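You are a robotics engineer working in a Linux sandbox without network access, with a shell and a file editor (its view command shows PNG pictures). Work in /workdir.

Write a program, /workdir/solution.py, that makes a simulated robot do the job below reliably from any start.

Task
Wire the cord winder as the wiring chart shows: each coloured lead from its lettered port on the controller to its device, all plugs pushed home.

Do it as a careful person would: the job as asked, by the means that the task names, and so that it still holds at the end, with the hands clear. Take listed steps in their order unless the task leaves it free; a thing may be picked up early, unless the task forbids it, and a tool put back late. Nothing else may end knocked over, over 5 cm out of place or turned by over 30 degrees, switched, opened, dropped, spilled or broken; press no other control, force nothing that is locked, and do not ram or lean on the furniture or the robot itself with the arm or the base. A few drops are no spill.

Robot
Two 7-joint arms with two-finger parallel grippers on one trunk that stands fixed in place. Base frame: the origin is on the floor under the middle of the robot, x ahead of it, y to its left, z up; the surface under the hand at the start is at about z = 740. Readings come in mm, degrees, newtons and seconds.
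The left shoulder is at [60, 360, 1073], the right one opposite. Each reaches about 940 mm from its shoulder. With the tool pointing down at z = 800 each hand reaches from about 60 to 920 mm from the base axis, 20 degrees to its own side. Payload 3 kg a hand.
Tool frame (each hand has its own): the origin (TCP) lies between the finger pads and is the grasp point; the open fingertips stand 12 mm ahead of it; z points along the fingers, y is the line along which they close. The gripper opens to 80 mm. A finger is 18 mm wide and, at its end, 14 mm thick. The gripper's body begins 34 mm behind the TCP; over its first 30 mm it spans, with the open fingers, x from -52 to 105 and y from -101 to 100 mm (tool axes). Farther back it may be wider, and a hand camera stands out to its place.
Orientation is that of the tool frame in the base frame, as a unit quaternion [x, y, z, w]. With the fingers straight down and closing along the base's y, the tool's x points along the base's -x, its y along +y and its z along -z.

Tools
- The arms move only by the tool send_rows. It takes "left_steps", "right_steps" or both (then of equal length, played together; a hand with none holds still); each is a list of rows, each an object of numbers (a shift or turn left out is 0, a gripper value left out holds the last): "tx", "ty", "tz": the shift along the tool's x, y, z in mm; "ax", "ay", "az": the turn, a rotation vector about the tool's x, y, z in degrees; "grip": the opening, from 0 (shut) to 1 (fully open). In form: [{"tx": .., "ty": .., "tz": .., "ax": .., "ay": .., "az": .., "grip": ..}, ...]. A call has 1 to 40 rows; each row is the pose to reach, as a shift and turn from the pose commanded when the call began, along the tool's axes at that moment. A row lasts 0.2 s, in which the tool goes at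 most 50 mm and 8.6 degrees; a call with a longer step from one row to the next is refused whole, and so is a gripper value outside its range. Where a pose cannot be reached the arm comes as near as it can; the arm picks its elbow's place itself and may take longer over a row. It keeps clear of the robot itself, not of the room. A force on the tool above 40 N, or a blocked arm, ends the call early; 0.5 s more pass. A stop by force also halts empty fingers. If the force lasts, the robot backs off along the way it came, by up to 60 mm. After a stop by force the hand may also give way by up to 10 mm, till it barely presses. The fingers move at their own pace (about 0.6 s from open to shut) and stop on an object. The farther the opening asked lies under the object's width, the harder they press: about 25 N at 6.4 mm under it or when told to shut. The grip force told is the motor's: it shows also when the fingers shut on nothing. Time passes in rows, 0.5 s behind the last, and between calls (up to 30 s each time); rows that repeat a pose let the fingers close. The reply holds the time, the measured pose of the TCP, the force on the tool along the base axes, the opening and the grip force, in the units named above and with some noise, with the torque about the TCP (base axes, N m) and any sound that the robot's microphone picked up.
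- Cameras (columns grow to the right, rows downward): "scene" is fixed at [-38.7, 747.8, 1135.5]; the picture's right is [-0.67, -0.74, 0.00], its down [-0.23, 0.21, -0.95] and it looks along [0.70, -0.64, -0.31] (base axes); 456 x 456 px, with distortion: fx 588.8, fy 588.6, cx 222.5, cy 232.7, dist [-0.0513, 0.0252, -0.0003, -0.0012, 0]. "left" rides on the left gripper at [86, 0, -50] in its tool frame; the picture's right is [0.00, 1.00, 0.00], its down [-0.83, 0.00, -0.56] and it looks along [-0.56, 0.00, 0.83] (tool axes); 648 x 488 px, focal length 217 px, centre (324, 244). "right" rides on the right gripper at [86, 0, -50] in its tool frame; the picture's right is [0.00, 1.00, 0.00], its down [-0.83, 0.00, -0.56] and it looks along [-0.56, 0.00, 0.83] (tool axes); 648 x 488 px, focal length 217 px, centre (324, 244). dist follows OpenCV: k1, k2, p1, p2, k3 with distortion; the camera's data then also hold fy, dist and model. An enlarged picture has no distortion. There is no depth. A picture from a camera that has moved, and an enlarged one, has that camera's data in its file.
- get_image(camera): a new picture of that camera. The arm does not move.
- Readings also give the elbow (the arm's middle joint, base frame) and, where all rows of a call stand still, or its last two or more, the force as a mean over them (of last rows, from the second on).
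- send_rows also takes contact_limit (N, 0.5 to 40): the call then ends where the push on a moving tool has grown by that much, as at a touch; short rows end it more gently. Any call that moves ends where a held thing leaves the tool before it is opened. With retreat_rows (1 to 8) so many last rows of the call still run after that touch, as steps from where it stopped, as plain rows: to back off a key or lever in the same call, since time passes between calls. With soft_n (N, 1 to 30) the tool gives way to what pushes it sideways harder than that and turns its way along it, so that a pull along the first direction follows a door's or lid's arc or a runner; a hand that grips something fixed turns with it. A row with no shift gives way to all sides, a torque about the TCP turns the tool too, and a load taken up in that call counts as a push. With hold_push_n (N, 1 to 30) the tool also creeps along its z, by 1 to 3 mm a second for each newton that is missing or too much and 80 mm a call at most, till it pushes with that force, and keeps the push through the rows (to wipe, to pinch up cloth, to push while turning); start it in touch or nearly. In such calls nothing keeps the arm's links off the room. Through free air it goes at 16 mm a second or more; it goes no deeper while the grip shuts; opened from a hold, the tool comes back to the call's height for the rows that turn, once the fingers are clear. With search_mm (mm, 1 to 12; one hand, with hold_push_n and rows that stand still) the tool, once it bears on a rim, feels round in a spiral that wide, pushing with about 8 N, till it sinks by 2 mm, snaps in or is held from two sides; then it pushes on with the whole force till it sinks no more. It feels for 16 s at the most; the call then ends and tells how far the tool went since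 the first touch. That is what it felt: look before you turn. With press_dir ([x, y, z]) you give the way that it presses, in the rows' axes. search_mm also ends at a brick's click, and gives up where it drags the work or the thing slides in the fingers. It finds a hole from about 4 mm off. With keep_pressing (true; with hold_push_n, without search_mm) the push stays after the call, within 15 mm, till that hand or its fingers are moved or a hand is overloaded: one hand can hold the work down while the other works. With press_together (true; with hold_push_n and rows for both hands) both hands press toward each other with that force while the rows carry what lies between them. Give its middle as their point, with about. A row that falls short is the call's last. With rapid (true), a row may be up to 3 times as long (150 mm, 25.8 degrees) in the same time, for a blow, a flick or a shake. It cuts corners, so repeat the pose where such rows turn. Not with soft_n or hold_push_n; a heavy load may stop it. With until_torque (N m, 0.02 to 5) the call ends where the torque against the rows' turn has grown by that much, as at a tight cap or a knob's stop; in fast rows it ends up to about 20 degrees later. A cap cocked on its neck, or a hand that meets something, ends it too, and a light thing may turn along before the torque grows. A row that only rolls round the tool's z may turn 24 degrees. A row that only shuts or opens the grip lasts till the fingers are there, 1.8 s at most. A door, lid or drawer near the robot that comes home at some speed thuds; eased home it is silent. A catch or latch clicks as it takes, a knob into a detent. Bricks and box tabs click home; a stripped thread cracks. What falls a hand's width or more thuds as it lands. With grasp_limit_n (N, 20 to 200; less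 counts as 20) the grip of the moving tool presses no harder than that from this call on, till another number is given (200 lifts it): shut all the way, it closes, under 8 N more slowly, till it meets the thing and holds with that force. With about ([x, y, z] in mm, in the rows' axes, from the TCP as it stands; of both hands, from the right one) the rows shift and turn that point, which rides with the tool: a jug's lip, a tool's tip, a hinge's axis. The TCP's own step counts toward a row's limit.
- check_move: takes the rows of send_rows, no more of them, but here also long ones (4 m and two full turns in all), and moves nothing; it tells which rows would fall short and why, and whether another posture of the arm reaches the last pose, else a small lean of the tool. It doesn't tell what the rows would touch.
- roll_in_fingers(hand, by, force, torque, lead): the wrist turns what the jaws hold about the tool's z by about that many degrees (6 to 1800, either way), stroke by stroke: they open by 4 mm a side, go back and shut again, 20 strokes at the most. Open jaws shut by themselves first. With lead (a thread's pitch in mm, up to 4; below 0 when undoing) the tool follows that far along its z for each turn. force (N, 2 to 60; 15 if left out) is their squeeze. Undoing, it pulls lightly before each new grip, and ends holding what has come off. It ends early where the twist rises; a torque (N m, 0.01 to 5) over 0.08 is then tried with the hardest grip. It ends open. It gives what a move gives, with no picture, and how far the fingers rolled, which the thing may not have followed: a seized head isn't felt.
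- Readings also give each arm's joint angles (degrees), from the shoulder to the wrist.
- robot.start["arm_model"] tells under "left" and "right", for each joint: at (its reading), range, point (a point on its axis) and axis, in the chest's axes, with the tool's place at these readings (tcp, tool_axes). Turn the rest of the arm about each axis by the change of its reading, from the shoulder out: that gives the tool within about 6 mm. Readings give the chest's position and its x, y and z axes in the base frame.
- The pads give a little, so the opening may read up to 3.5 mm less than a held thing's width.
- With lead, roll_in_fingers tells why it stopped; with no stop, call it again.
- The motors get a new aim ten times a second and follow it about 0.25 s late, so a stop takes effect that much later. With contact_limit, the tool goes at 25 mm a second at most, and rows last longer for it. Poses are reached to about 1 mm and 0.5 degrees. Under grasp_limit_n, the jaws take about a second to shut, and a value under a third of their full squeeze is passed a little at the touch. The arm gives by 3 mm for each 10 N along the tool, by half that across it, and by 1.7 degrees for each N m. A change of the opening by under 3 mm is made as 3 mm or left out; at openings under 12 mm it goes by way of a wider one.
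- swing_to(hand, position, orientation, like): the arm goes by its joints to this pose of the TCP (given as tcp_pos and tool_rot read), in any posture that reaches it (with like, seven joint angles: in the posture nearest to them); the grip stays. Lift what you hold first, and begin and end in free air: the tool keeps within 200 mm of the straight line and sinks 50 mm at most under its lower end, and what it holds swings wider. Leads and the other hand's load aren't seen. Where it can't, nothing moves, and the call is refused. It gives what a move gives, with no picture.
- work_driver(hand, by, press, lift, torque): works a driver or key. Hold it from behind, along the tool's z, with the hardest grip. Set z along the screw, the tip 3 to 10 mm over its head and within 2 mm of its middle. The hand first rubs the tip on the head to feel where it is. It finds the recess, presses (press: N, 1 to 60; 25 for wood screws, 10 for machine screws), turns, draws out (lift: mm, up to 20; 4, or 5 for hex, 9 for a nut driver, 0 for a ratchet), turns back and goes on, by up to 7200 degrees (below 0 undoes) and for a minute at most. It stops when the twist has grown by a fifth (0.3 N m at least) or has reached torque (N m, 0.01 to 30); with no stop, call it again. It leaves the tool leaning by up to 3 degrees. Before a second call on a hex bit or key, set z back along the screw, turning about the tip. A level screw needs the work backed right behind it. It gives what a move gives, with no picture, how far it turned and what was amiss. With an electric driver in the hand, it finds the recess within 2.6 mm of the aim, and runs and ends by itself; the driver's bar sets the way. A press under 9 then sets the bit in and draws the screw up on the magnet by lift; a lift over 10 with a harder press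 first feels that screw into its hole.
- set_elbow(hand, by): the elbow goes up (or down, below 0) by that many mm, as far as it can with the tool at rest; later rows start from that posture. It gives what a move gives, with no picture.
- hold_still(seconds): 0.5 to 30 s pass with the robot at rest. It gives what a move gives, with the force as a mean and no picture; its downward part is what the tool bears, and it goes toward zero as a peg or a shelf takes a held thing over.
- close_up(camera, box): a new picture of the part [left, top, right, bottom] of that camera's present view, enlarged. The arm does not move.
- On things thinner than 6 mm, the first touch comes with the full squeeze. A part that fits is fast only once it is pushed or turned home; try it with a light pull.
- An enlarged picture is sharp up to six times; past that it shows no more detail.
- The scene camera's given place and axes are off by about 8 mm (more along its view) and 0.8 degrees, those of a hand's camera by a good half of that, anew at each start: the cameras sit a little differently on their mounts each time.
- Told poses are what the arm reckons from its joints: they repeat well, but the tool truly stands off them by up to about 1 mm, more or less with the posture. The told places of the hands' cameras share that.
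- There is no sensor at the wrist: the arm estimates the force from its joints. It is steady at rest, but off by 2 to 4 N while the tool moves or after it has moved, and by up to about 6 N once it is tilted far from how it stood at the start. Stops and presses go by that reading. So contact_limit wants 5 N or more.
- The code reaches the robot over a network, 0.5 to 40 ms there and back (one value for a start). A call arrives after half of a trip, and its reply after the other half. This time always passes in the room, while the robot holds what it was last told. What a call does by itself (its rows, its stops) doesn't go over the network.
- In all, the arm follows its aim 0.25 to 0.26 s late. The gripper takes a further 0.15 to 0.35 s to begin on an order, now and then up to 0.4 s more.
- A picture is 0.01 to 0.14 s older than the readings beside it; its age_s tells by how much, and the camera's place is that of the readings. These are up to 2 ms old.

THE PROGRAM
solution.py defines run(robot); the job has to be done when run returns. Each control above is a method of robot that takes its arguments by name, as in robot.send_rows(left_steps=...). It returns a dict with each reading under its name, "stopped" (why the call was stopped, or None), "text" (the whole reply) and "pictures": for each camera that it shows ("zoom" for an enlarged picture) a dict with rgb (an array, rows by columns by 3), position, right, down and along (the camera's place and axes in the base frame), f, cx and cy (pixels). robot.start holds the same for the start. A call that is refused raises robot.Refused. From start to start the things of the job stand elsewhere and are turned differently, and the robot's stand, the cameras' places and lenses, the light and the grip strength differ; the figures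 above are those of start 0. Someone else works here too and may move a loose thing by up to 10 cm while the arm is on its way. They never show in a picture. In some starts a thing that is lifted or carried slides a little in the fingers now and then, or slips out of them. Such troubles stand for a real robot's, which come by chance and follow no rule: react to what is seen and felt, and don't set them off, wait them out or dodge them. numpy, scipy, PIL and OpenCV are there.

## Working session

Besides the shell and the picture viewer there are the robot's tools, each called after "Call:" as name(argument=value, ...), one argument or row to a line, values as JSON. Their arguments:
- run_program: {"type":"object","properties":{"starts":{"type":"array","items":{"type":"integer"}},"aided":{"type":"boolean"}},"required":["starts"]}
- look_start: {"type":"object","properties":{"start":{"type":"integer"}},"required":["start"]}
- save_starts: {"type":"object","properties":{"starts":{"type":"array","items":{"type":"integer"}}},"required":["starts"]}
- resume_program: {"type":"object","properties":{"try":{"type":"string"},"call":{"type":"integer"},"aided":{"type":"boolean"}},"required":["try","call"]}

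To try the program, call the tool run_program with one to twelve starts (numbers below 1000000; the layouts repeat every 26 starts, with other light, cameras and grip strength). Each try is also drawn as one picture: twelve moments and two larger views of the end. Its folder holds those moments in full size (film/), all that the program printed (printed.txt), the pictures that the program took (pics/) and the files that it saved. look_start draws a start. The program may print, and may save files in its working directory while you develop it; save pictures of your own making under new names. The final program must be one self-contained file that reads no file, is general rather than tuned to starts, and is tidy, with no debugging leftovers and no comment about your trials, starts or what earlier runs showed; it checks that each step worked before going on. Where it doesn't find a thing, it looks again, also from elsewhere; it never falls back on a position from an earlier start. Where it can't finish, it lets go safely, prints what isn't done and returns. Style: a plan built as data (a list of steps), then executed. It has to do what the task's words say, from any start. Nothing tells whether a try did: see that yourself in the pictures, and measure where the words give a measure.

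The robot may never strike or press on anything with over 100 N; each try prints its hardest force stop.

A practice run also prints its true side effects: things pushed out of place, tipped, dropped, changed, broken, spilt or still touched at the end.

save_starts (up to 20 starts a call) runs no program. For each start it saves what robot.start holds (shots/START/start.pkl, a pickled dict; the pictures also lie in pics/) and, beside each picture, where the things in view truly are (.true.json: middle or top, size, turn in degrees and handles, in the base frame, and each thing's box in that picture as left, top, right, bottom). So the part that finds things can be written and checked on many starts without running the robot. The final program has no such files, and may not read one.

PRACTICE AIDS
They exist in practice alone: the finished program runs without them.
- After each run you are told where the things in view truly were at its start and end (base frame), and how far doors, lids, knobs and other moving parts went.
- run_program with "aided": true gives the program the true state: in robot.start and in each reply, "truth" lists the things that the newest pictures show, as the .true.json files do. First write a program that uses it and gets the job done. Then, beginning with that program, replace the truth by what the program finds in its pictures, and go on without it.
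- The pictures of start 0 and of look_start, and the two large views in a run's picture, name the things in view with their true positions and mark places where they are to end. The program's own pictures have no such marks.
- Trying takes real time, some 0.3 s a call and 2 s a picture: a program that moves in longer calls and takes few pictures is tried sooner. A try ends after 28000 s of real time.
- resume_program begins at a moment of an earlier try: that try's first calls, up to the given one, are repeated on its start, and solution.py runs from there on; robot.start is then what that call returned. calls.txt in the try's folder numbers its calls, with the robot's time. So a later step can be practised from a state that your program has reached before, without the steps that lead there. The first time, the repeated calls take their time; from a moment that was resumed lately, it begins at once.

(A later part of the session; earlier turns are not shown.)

```bash
cd /workdir; wc -l dev/head.py dev/job.py dev/hooks.py; cat dev/build.sh; cat dev/hooks.py; cat dev/head.py
```

```text
  549 dev/head.py
  518 dev/job.py
   27 dev/hooks.py
 1094 total
#!/bin/bash
cd /workdir; cat dev/head.py dev/job.py > dev/main.py; cat dev/main.py dev/hooks.py $1 > solution.py; python -c "import solution" && echo built


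# ---- development hooks
import os
np.set_printoptions(precision=1, suppress=True, linewidth=200)
_n = [0]
def log(*a):
    with open("log.txt", "a") as f: print(*a, file=f)
def debug_view(view, rear, yaw, pitch, spots, name):
    import pickle
    _n[0] += 1
    v = copy.copy(view); v.rgb = view.rgb.astype(np.uint8)
    pickle.dump(dict(v.__dict__, rear=rear, yaw=yaw, pitch=pitch, name=name), open(f"aim{_n[0]:02d}_{name}.pkl", "wb"))
    im = view.rgb.astype(np.uint8).copy()
    ring = PLUG_RADIUS * np.array([heading(yaw + 90, a) for a in range(0, 360, 12)])
    for d, c in ((0.75, (255, 0, 255)), (29.25, (0, 255, 0))):
        for u in view.project(rear + d * heading(yaw, pitch) + ring): cv2.circle(im, tuple(int(round(x)) for x in u), 2, c, -1)
    for u in view.project(spots): cv2.circle(im, tuple(int(round(x)) for x in u), 4, (255, 255, 0), -1)
    cv2.imwrite(f"aim{_n[0]:02d}_{name}.jpg", im[::-1, ::-1, ::-1])
def debug_map(m, name):
    _n[0] += 1
    im = np.repeat(((1 - m.taken[..., None]) * 120).astype(np.uint8), 3, 2)
    for lead, c in {"red": (0, 0, 160), "blue": (200, 60, 0), "yellow": (0, 160, 160), "white": (200, 200, 200)}.items(): im[m.leads[lead]] = c
    for p in m.plugs:
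        o = m.machine.to_own(np.array([p.centre, p.centre + 30 * heading(p.yaw)]))[:, 1::-1] - [m.Y[0], m.X[0]]
        cv2.arrowedLine(im, *[tuple(int(x) for x in q) for q in o], {"red": (0, 0, 255), "blue": (255, 80, 0), "yellow": (0, 255, 255), "white": (255, 255, 255)}[p.lead], 2)
    cv2.imwrite(f"map{_n[0]:02d}_{name}.jpg", im[::-1, ::-1])
"""Wire the cord winder: plug each coloured lead into its controller port and its device.

Lengths are in mm, angles in degrees, forces in N.  A tool pose is (x, y, z, yaw, tilt): the fingers
point down, leaning by `tilt` toward the heading `yaw`, and the hand's camera trails behind them.
"""
import copy
from collections import Counter
from contextlib import suppress
from dataclasses import dataclass
from itertools import islice

import cv2
import numpy as np
from scipy import ndimage, optimize, spatial
from scipy.spatial.transform import Rotation

# The wiring chart: port, lead, device.
CHART = [("A", "yellow", "lamp"), ("B", "blue", "counter"), ("C", "red", "motor"), ("D", "white", "sensor")]
LEAD_OF = {socket: lead for port, lead, device in CHART for socket in (port, device)}
OTHER_END = {a: b for port, _, device in CHART for a, b in ((port, device), (device, port))}

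# The machine, in its own axes: x into its front, y to the left, origin at the lamp's socket.
SOCKET_Y = {"lamp": 0, "sensor": -120, "A": -231, "B": -277, "C": -323, "D": -369, "counter": -485, "motor": -620}
SOCKET_HEIGHT = 40
HOUSINGS = [  # lowest and highest corner
    ((0, -28, -40), (60, 28, 32)), ((10, -20, 32), (50, 20, 82)),
    ((0, -148, -40), (60, -92, 32)), ((15, -126, 32), (45, -114, 85)),
    ((0, -393, -40), (100, -207, 57)),
    ((0, -518, -40), (65, -452, 32)), ((5, -512, 32), (60, -458, 53)),
    ((0, -659, -40), (78, -581, 39)), ((12, -647, 39), (66, -593, 106)),
    ((18, -680, -40), (100, 48, -32)),
]

# The leads.
PLUG_RADIUS, PLUG_HALF, SLEEVE_LENGTH = 7.5, 15.0, 10.0
PIN_LENGTH = {"red": 10, "yellow": 10, "blue": 30, "white": 30}
CABLE_SPAN = 470

# The hands.
CAMERA_PLACE = np.array([86.0, 0.0, -50.0])
CAMERA_AXES = Rotation.from_euler("YZ", [-34.17, 90], degrees=True).as_matrix()
UP = np.array([0.0, 0.0, 1.0])
GRASP_TILT = 25
GRASP_OPENING, PINCH_OPENING = 28, 42
GRASP_SETBACK = 7
TRAVEL_HEIGHT, CARRY_HEIGHT = 170, 82
TURNING_ROOM = 140
GIVE = 0.3
LOOKOUTS = [(-40, -580), (-220, -700), (100, -400)]


class Setback(Exception):
    """A step did not work this time."""


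# ---------------------------------------------------------------- geometry

def tool_axes(yaw, tilt):
    return Rotation.from_euler("ZY", [yaw, -tilt], degrees=True).as_matrix() @ np.diag([-1.0, 1.0, -1.0])


def heading(yaw, pitch=0.0):
    yaw, pitch = np.radians(yaw), np.radians(pitch)
    return np.array([np.cos(yaw) * np.cos(pitch), np.sin(yaw) * np.cos(pitch), np.sin(pitch)])


def wrap(angle, middle=0.0):
    return (angle - middle + 180) % 360 - 180 + middle


def shifted(pose, shift):
    return pose + np.r_[shift, 0, 0]


def at_height(pose, z):
    return np.r_[pose[:2], z, pose[3:]]


def lattice(*axes):
    """All combinations of the given coordinates, one point per row."""
    return np.stack(np.meshgrid(*axes, indexing="ij"), -1).reshape(-1, len(axes)).astype(float)


def span(length):
    return np.arange(-length / 2, length / 2 + 1, 2)


def ramp(value, zero, one):
    return np.clip((value - zero) / (one - zero), 0, 1)


def climb(score, start, stride):
    """The nearest maximum of score."""
    simplex = np.vstack([start, start + np.eye(len(start)) * stride])
    options = {"initial_simplex": simplex, "xatol": 0.02, "fatol": np.inf}
    return optimize.minimize(lambda x: -score(x), start, method="Nelder-Mead", options=options).x


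def fingertip_drop(tilt):
    """How far the lowest corner of the fingers lies under the TCP."""
    return 12.3 * np.cos(np.radians(tilt)) + 9 * np.sin(np.radians(abs(tilt)))


def hand_outline(pose, opening):
    """Points on the lower surfaces of a hand."""
    fingers = lattice([-9, 0, 9], opening / 2 + np.array([0, 7, 14]), [12, 4, -5])
    knuckles = lattice([-9, 9], [opening / 2 + 26], [-20])
    palm = np.vstack([lattice([-x, x], np.arange(0, 101, 10), [z]) for x, z in ((11, -34), (22, -46), (30, -90))])
    cases = np.vstack([lattice([x], [0, 11, 22], [z]) for x, z in ((-28, -44), (-52, -44), (-52, -62), (-52, -80),
                                                                  (70, -58), (88, -46), (108, -70))])
    half = np.vstack([fingers, knuckles, palm, cases])
    return np.vstack([half, half * [1, -1, 1]]) @ tool_axes(*pose[3:]).T + pose[:3]


@dataclass
class Machine:
    """The row of housings: where its origin is and how it is turned."""
    origin: np.ndarray
    yaw: float

    @property
    def axes(self):
        return np.column_stack([heading(self.yaw), heading(self.yaw + 90), UP])

    @property
    def inward(self):
        return heading(self.yaw)

    def to_base(self, points):
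        return np.asarray(points, float) @ self.axes.T + self.origin

    def to_own(self, points):
        return (points - self.origin) @ self.axes

    def socket(self, name):
        return self.to_base([0, SOCKET_Y[name], 0])

    def pose(self, x, y, z, tilt):
        """A tool pose that faces the machine; z is in the base frame."""
        return np.r_[self.to_base([x, y, 0])[:2], z, self.yaw, tilt]


@dataclass
class Plug:
    """A loose plug: the middle of its body and the heading of its pin."""
    lead: str
    centre: np.ndarray
    yaw: float
    likeness: float = 1.0
    crowded: bool = True

    def distance(self, points):
        """From each point to the plug's surface, its pin and sleeve included."""
        axis, offsets = heading(self.yaw), points - self.centre
        parts = ((-PLUG_HALF + 4, PLUG_HALF - 4, PLUG_RADIUS),
                 (-PLUG_HALF - SLEEVE_LENGTH, PLUG_HALF + PIN_LENGTH[self.lead], 3.5))
        return np.min([np.linalg.norm(offsets - np.clip(offsets @ axis, rear, front)[:, None] * axis, axis=1) - radius
                       for rear, front, radius in parts], axis=0)


# ---------------------------------------------------------------- pictures

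class View:
    """A picture from a hand's camera, with the poses of that hand and camera."""

    def __init__(self, picture, hand):
        self.rgb = picture["rgb"].astype(np.float32)
        self.focal = picture["f"]
        self.middle = np.array([picture["cx"], picture["cy"]]) - 0.5
        self.hand = hand.name
        self.tcp, self.tool = hand.frame()
        self.position, self.axes = self.tcp + self.tool @ hand.camera_place, self.tool @ CAMERA_AXES

    def swivelled(self, turn):
        """This view with its camera turned about the TCP by a rotation vector in the tool's axes."""
        view, rotation = copy.copy(self), Rotation.from_rotvec(self.tool @ turn, degrees=True).as_matrix()
        view.position, view.axes = self.tcp + rotation @ (self.position - self.tcp), rotation @ self.axes
        return view

    def project(self, points):
        seen = (points - self.position) @ self.axes
        return seen[..., :2] / np.maximum(seen[..., 2:], 1) * self.focal + self.middle

    def rays(self, pixels):
        rays = np.column_stack([(pixels - self.middle) / self.focal, np.ones(len(pixels))]) @ self.axes.T
        return rays / np.linalg.norm(rays, axis=1, keepdims=True)

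    def onto_plane(self, pixels, point, normal):
        rays = self.rays(pixels)
        return self.position + rays * ((point - self.position) @ normal / (rays @ normal))[:, None]

    def sample(self, image, points):
        return sample(image, self.project(points))


def sample(image, pixels):
    return ndimage.map_coordinates(image, [pixels[..., 1], pixels[..., 0]], order=1)


def colour_maps(rgb):
    """How much each pixel looks like each lead, like a black sleeve and like the teal table top."""
    r, g, b = np.moveaxis(rgb + 4, -1, 0)
    red = ramp(1 - g / r, 0.3, 0.55)
    yellow = ramp(1 - b / g, 0.2, 0.5) * (1 - red)
    blue = ramp(1 - g / b, 0.22, 0.42) * (1 - red)
    grey = ramp(r / g, 0.66, 0.88)
    plain = (1 - yellow) * (1 - blue) * (1 - red)
    table = plain * (1 - grey)
    light = (g * table).sum() / (table.sum() + 1)
    return {"red": red, "yellow": yellow, "blue": blue, "white": plain * grey * ramp(g, 50, 90),
            "black": plain * ramp(r / g, 0.55, 0.75) * ramp(g / max(light, 70), 0.65, 0.45), "table": table}


def find_camera_shift(view):
    """How far the camera sits off its assumed place (tool axes), from the outline of the fully opened pads."""
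    edges = [(lattice([8.35], [s * 49.5], np.linspace(-3.2, 9.7, 10)), (0, s, 0)) for s in (1, -1)]
    edges += [(lattice(np.linspace(-7.2, 7, 10), [s * 48.24], [-4.5]), (0, s, 0)) for s in (1, -1)]
    edges += [(lattice([8.35], s * np.linspace(42.5, 47, 5), [10.97]), (0, 0, 1)) for s in (1, -1)]
    edges += [(lattice([-8.6], s * np.linspace(42.4, 46, 5), [-4.54]), (-1, 0, 0)) for s in (1, -1)]
    points = np.vstack([edge for edge, _ in edges]) @ view.tool.T + view.tcp
    outward = np.vstack([np.tile(normal, (len(edge), 1)) for edge, normal in edges]) @ view.tool.T
    brightness = np.minimum(view.rgb.max(2), 160)

    def contrast(shift, image, gap):
        outline = points - (shift @ view.tool.T)[..., None, :]
        return (view.sample(image, outline + gap * outward) - view.sample(image, outline - gap * outward)).mean(-1)

    shifts = lattice(*[np.arange(-18, 19)] * 3)
    shift = shifts[contrast(shifts, ndimage.gaussian_filter(brightness, 1.5), 1.5).argmax()]
    sharp = ndimage.gaussian_filter(brightness, 0.6)
    for gap in (0.8, 0.4):
        shift = climb(lambda x: contrast(x, sharp, gap), shift, 0.4)
    return shift


def dark_spots(view, size):
    """The middles of dark round spots that are about `size` pixels wide."""
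    grey = view.rgb.mean(2)
    surround = cv2.morphologyEx(grey, cv2.MORPH_CLOSE, np.ones((2 * size + 1, 2 * size + 1)))
    darkness = 1 - grey / np.maximum(surround, 20)
    _, labels, stats, _ = cv2.connectedComponentsWithStats((darkness > 0.35).astype(np.uint8))
    spots = [label for label, (_, _, w, h, area) in enumerate(stats)
             if label and 0.14 < area / size ** 2 < 2.5 and area > 0.5 * w * h and max(w, h) < 2.2 * min(w, h)]
    middles = ndimage.center_of_mass(np.clip(darkness - 0.1, 0, 0.5), ndimage.grey_dilation(labels, 3), spots)
    return np.array(middles).reshape(-1, 2)[:, ::-1]


def find_machine(views, table, doubt):
    """Fit the row of sockets to the dark spots in the views: the machine, and a swivel for each camera.

    The table's height is known to within `doubt`.
    """
    row = np.array([[0, y, 0] for y in SOCKET_Y.values()], float)
    spots = [np.vstack([dark_spots(view, 6), [0, 0]]) for view in views]
    points = [view.onto_plane(seen, UP * (table + SOCKET_HEIGHT), UP) for view, seen in zip(views, spots)]
    leeway = np.array([12, 7, 1])
    trees = [spatial.KDTree(seen / leeway) for seen in points]

    def support(yaw):
        offsets = row @ Machine(np.zeros(3), yaw).axes.T
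        origins = (np.vstack(points)[:, None] - offsets).reshape(-1, 3)
        gaps = [tree.query((origins[:, None] + offsets) / leeway)[0] for tree in trees]
        votes = sum(np.maximum(1 - gap ** 2, 0).sum(1) for gap in gaps)
        return votes.max(), np.r_[origins[votes.argmax()], yaw, np.zeros(6)]

    def unpack(x):
        return Machine(x[:3], x[3]), {"left": x[4:7], "right": x[7:]}

    def expected(x):
        machine, swivels = unpack(x)
        return np.array([view.swivelled(swivels[view.hand]).project(machine.to_base(row)) for view in views])

    def misfit(x, nearest, matched):
        return np.r_[(expected(x) - nearest)[matched].ravel() / 0.25, x[4:] / 0.3,
                     (x[2] - table - SOCKET_HEIGHT) / doubt]

    _, x = max(map(support, np.arange(-15, 16)), key=lambda result: result[0])
    for tolerance in (6, 3, 1.5):
        nearest = np.array([seen[spatial.KDTree(seen).query(wanted)[1]] for wanted, seen in zip(expected(x), spots)])
        matched = np.linalg.norm(expected(x) - nearest, axis=-1) < tolerance
        if (matched.sum(0) >= 2).sum() < 6:
            raise Setback("the row of sockets is not in sight")
        x = optimize.least_squares(misfit, x, args=(nearest, matched), loss="soft_l1").x
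    return unpack(x)


def outside_cylinder(view, rays, centre, axis, radius=PLUG_RADIUS, half=PLUG_HALF):
    """By how much each ray misses a cylinder; negative where it hits."""
    offset = view.position - centre
    offset_along, rays_along = offset @ axis, rays @ axis
    offset_across, rays_across = offset - offset_along * axis, rays - rays_along[:, None] * axis
    slant = np.maximum((rays_across ** 2).sum(1), 1e-6)
    depth = -(rays_across @ offset_across) / slant
    distance = np.linalg.norm(offset_across + depth[:, None] * rays_across, axis=1)
    chord = np.sqrt(np.maximum(radius ** 2 - distance ** 2, 0) / slant) * abs(rays_along)
    past_end = abs(offset_along + depth * rays_along) - chord - half
    return np.maximum(distance - radius, past_end * np.sqrt(slant))


def pixels_round(view, centre, reach):
    """Up to about 100 by 100 pixels that cover the surroundings of a point, and their spacing there."""
    around = view.project(centre + lattice([-reach, reach], [-reach, reach], [-8, 8]))
    low, high = (np.clip(corner, 0, view.rgb.shape[1::-1]) for corner in (around.min(0), around.max(0)))
    stride = max(1, int(max(high - low) / 90))
    pixels = lattice(*[np.arange(int(a), int(b), stride) for a, b in zip(low, high)])
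    return pixels, stride * np.linalg.norm(centre - view.position) / view.focal


def share(values, region):
    return values @ region / max(region.sum(), 1)


def fit_plug(view, maps, lead, centre):
    """Fit a lying plug to the patch of colour near `centre`; its rear is the end with the sleeve and the cable."""
    pixels, spacing = pixels_round(view, centre, 40)
    rays, (colour, table, black) = view.rays(pixels), (sample(maps[name], pixels) for name in (lead, "table", "black"))
    weight = colour - table - 0.3 * (1 - colour)

    def outside(x):
        return outside_cylinder(view, rays, np.r_[x[:2], centre[2]], heading(4 * x[2]))

    def cover(x):
        return weight @ (1 - np.tanh(outside(x) / (0.6 * spacing)))

    x = climb(cover, max((np.r_[centre[:2], yaw / 4] for yaw in range(0, 180, 15)), key=cover), 2.5)
    centre, yaw, miss = np.r_[x[:2], centre[2]], 4 * x[2], outside(x)

    def rearness(axis):
        sleeve = outside_cylinder(view, rays, centre + 20 * axis, axis, 5, 5) < 0
        cable = outside_cylinder(view, rays, centre + 32 * axis, axis, 7, 4) < 0
        return ramp(share(black, sleeve & (miss > 0)), 0, 0.3) + 0.7 * ramp(share(colour, cable & (miss > 2)), 0, 0.15)

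    sense = rearness(-heading(yaw)) - rearness(heading(yaw))
    likeness = share(colour, miss < -1) - 1.5 * share(colour, (miss > 3) & (miss < 10)) - ramp(abs(sense), 0.6, 0) / 2
    plug = Plug(lead, centre, wrap(yaw if sense > 0 else yaw + 180), likeness)
    plug.sense = abs(sense)
    return plug


def seated_gap(view, lead, socket, inward):
    """How far the plug in a socket stands off the housing; None if no plug shows there."""
    maps = colour_maps(view.rgb)
    pixels, _ = pixels_round(view, socket - 30 * inward, 35)
    rays, colour, black = view.rays(pixels), sample(maps[lead], pixels), sample(maps["black"], pixels)

    def match(gap):
        rear = socket - (2 * PLUG_HALF + gap) * inward
        sleeve = outside_cylinder(view, rays, rear - 5 * inward, inward, 3.4, 5) < 0
        body = outside_cylinder(view, rays, rear + PLUG_HALF * inward, inward) < 0
        return share(colour, body & ~sleeve) + share(black - colour, sleeve)

    gap = max(np.arange(-5, 25, 0.5), key=match)
    log("gap", lead, gap, round(match(gap), 2))
    return gap if match(gap) > 1.1 else None


def plugs_in(view, maps, lead, cells):
    """The plugs of one lead that lie on a grid of 1 mm cells."""
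    colour = view.sample(maps[lead], cells)
    filled = ndimage.gaussian_filter(colour, 5)
    peaks = np.argwhere((filled > 0.5) & (filled == ndimage.maximum_filter(filled, 31)))
    wide = ndimage.uniform_filter(colour, 51)
    peaks = sorted(map(tuple, peaks), key=lambda peak: wide[peak])[:5]
    return [plug for plug in (fit_plug(view, maps, lead, cells[peak]) for peak in peaks) if plug.likeness > 0.4]


def rim_steps(view, tones, centres, yaw, angles, radius=PLUG_RADIUS - 0.1):
    """The step in colour across upright circles that face along `yaw`, from 0 to 1 at each angle."""
    ring = np.outer(np.cos(np.radians(angles)), heading(yaw + 90)) + np.outer(np.sin(np.radians(angles)), UP)
    inner, outer = (view.project(centres[..., None, :] + r * ring) for r in (radius - 0.3, radius + 0.3))
    return np.tanh(np.sqrt(sum((sample(tone, outer) - sample(tone, inner)) ** 2 for tone in tones)) / 2.5)


def tones_of(view):
    return [ndimage.gaussian_filter(np.sqrt(channel), 1.5) for channel in np.moveaxis(view.rgb, -1, 0)]


def fit_held_plug(view, lead, yaw, rear):
    """The middle of a held plug's rear face and its pitch, from its rims as seen from behind."""
    tones, axes = tones_of(view), Machine(rear, yaw).axes
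    colour = ndimage.gaussian_filter(colour_maps(view.rgb)[lead], 3)
    around, top = np.arange(-215, 36, 6), np.arange(35, 146, 5)
    face = 6 * np.array([heading(yaw + 90, angle) for angle in range(0, 360, 20)])
    sleeve = 3.2 * np.array([heading(yaw + 90, angle) for angle in range(0, 181, 20)]) - 2 * heading(yaw)

    def rear_rim(shift):
        middle = rear + shift @ axes.T
        on_face, on_sleeve = (view.sample(colour, middle[..., None, :] + ring).mean(-1) for ring in (face, sleeve))
        return 0.6 * rim_steps(view, tones, middle, yaw, around).mean(-1) + 0.4 * (on_face - on_sleeve)

    shifts = lattice(np.arange(-12, 12.1, 2), np.arange(-1.5, 1.6, 0.3), np.arange(-8, 8.1, 0.3))
    shift = climb(lambda x: rear_rim(x * [5, 1, 1]), shifts[rear_rim(shifts).argmax()] / [5, 1, 1], 0.2) * [5, 1, 1]
    clarity, rear = rear_rim(shift), rear + axes @ shift
    pitches = np.arange(-20, 20.1, 0.25)
    fronts = rear + 28.5 * np.array([heading(yaw, pitch) for pitch in pitches])
    arcs = fronts[:, None] + PLUG_RADIUS * np.array([heading(yaw + 90, angle) for angle in top])
    on_rear = view.onto_plane(view.project(arcs.reshape(-1, 3)), rear, axes[:, 0]).reshape(arcs.shape)
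    in_sight = ramp(np.linalg.norm(on_rear - rear, axis=-1), PLUG_RADIUS + 0.2, PLUG_RADIUS + 0.6)
    evidence = (in_sight * (rim_steps(view, tones, fronts, yaw, top) - 0.25)).mean(1)
    best = (evidence - 0.005 * abs(pitches)).argmax()
    return rear - 0.75 * heading(yaw, pitches[best]), pitches[best], clarity, evidence[best]


class TableMap:
    """The table in front of the machine as seen from above, one cell per mm, with the loose plugs on it."""
    X, Y = np.arange(-300, 80), np.arange(-920, 300)

    def __init__(self, views, machine, table, obstacles):
        self.machine = machine
        cells = machine.to_base(lattice(self.X, self.Y, [0])).reshape(len(self.X), len(self.Y), 3)
        cells[..., 2] = table + PLUG_RADIUS
        maps = [self.masked_maps(view, obstacles) for view in views]
        bare, sight = (np.array([view.sample(seen[name], cells - 5 * UP) for view, seen in zip(views, maps)])
                       for name in ("table", "sight"))
        self.taken = 1 - np.where(sight > 0.99, bare, bare.max(0)).min(0)
        edge = np.argmax((self.taken < 0.5).mean(1) > 0.4)
        self.edge = self.X[edge]
        self.leads = {lead: np.max([view.sample(seen[lead], cells) for view, seen in zip(views, maps)], axis=0) > 0.6
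                      for lead in PIN_LENGTH}
        self.leads["white"] &= ~ndimage.binary_dilation(self.leads["red"] | self.leads["yellow"], iterations=4)
        found = [plug for view, seen in zip(views, maps) for lead in PIN_LENGTH
                 for plug in plugs_in(view, seen, lead, cells[edge + 2:])]
        self.plugs = []
        for plug in sorted(found, key=lambda plug: -plug.likeness):
            if all(other.lead != plug.lead or np.linalg.norm(other.centre - plug.centre) > 14 for other in self.plugs):
                self.plugs.append(plug)

    def masked_maps(self, view, obstacles):
        mask = np.ones(view.rgb.shape[:2], np.float32)
        for corners in obstacles:
            outline = view.project(self.machine.to_base(lattice(*zip(*corners))))
            cv2.fillConvexPoly(mask, cv2.convexHull(outline.round().astype(np.int32)), 0)
        return {name: image * mask for name, image in colour_maps(view.rgb).items()} | {"sight": mask}

    def share(self, layer, centres, yaw, along, across):
        """The share that a layer covers of a patch about each centre, given by its coordinates along and across yaw."""
        patch = lattice(along, across, [0]) @ Machine(centres, yaw).axes.T
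        cells = self.machine.to_own(centres[..., None, :] + patch)
        return sample(layer.astype(float), cells[..., 1::-1] - [self.Y[0], self.X[0]]).mean(-1)

    def clutter(self, centres, yaw, length, width):
        """The share of a rectangle about each centre that is not bare table."""
        return self.share(self.taken, centres, yaw, span(length), span(width))


# ---------------------------------------------------------------- one arm

class Hand:
    """One arm with its gripper and camera."""

    def __init__(self, robot, name):
        self.robot, self.name = robot, name
        self.side = 1 if name == "left" else -1
        self.readings = robot.start
        self.camera_place, self.camera_swivel = CAMERA_PLACE, np.zeros(3)

    def read(self, what):
        return np.array(self.readings[f"{self.name}_{what}"])

    def frame(self):
        return self.read("tcp_pos"), Rotation.from_quat(self.read("tool_rot")).as_matrix()

    def pose(self):
        position, axes = self.frame()
        yaw, tilt = np.degrees([np.arctan2(-axes[0, 1], axes[1, 1]), np.arctan2(-axes[2, 0], -axes[2, 2])])
        return np.r_[position, wrap(yaw, 30), tilt]

    def rows(self, poses):
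        position, axes = self.frame()
        turns = [Rotation.from_matrix(axes.T @ tool_axes(*pose[3:])).as_rotvec(degrees=True) for pose in poses]
        return [dict(zip(("tx", "ty", "tz", "ax", "ay", "az"), map(float, np.r_[(pose[:3] - position) @ axes, turn])))
                for pose, turn in zip(poses, turns)]

    def path(self, waypoints, stride, turn):
        poses = [self.pose()]
        for goal in waypoints:
            change = goal - poses[-1]
            count = int(max(np.linalg.norm(change[:3]) / stride, np.linalg.norm(change[3:]) / turn)) + 1
            poses.extend(np.linspace(poses[-1], goal, count + 1)[1:])
        return poses[1:]

    def send(self, rows, **options):
        try:
            self.readings = self.robot.send_rows(**{f"{self.name}_steps": rows}, **options)
        except self.robot.Refused as refusal:
            raise Setback(refusal) from None
        return self.readings["stopped"]

    def move(self, *waypoints, stride=40, opening=None):
        """Go through the waypoints in free air, `stride` mm a row."""
        grip = {} if opening is None else {"grip": opening / 80}
        for _ in range(3):
            poses = self.path(waypoints, stride, 7) + [waypoints[-1]]
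            for first in range(0, len(poses), 40):
                stopped = self.send([row | grip for row in self.rows(poses[first:first + 40])])
                if stopped:
                    raise Setback(stopped)
            miss = abs(self.pose() - waypoints[-1]).max()
            if miss < 1.2:
                return
            if miss > 15:
                break
            waypoints = waypoints[-1:]
        if miss > 3:
            raise Setback(f"the {self.name} arm falls short")

    def feel(self, *waypoints, stride=3, limit=7):
        """Creep through the waypoints; True if a touch or a pull ended that."""
        poses = self.path(waypoints, stride, 5)
        return any(self.send(self.rows(poses[first:first + 40]), contact_limit=limit)
                   for first in range(0, len(poses), 40))

    def carry(self, *waypoints):
        """Take a plug through the waypoints without tugging at its cable."""
        if self.feel(*waypoints, stride=15, limit=15):
            log("carry stopped", self.pose(), self.read("ft_force"), self.read("width"), self.readings["stopped"][:120])
            raise Setback("the plug slipped or its cable is caught")
        if abs(self.pose() - waypoints[-1]).max() > 5:
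            raise Setback(f"the {self.name} arm falls short")

    def push(self, shift):
        """Move the commanded pose on by a small shift, whatever load is on the hand; True if something snapped."""
        self.send([dict(zip(("tx", "ty", "tz"), map(float, shift @ self.frame()[1])))])
        return "snap" in self.readings["text"]

    def reaches(self, *waypoints):
        reply = self.robot.check_move(**{f"{self.name}_steps": self.rows(self.path(waypoints, 400, 50))})
        if "fall short" in reply["text"]: log("   unreachable", waypoints[1], reply["text"][:170])
        return "fall short" not in reply["text"]

    def grip(self, opening, limit=200):
        """Set the fingers and tell how far apart they ended."""
        self.send([{"grip": opening / 80}], grasp_limit_n=limit)
        return float(self.read("width"))

    def look(self, points=None):
        """A picture from this hand, enlarged to the given points if there are any."""
        if points is None:
            reply = self.robot.get_image(camera=self.name)
        else:
            whole = self.robot.start["pictures"][self.name]
            size = np.array(whole["rgb"].shape[1::-1])
            pixels = View(whole, self).project(points)
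            half = np.clip((np.ptp(pixels, axis=0) / size).max(), 1 / 6, 0.95) * size / 2
            middle = np.clip((pixels.min(0) + pixels.max(0)) / 2, half, size - half)
            reply = self.robot.close_up(camera=self.name, box=[int(v) for v in np.r_[middle - half, middle + half]])
        return View(next(iter(reply["pictures"].values())), self).swivelled(self.camera_swivel)
```

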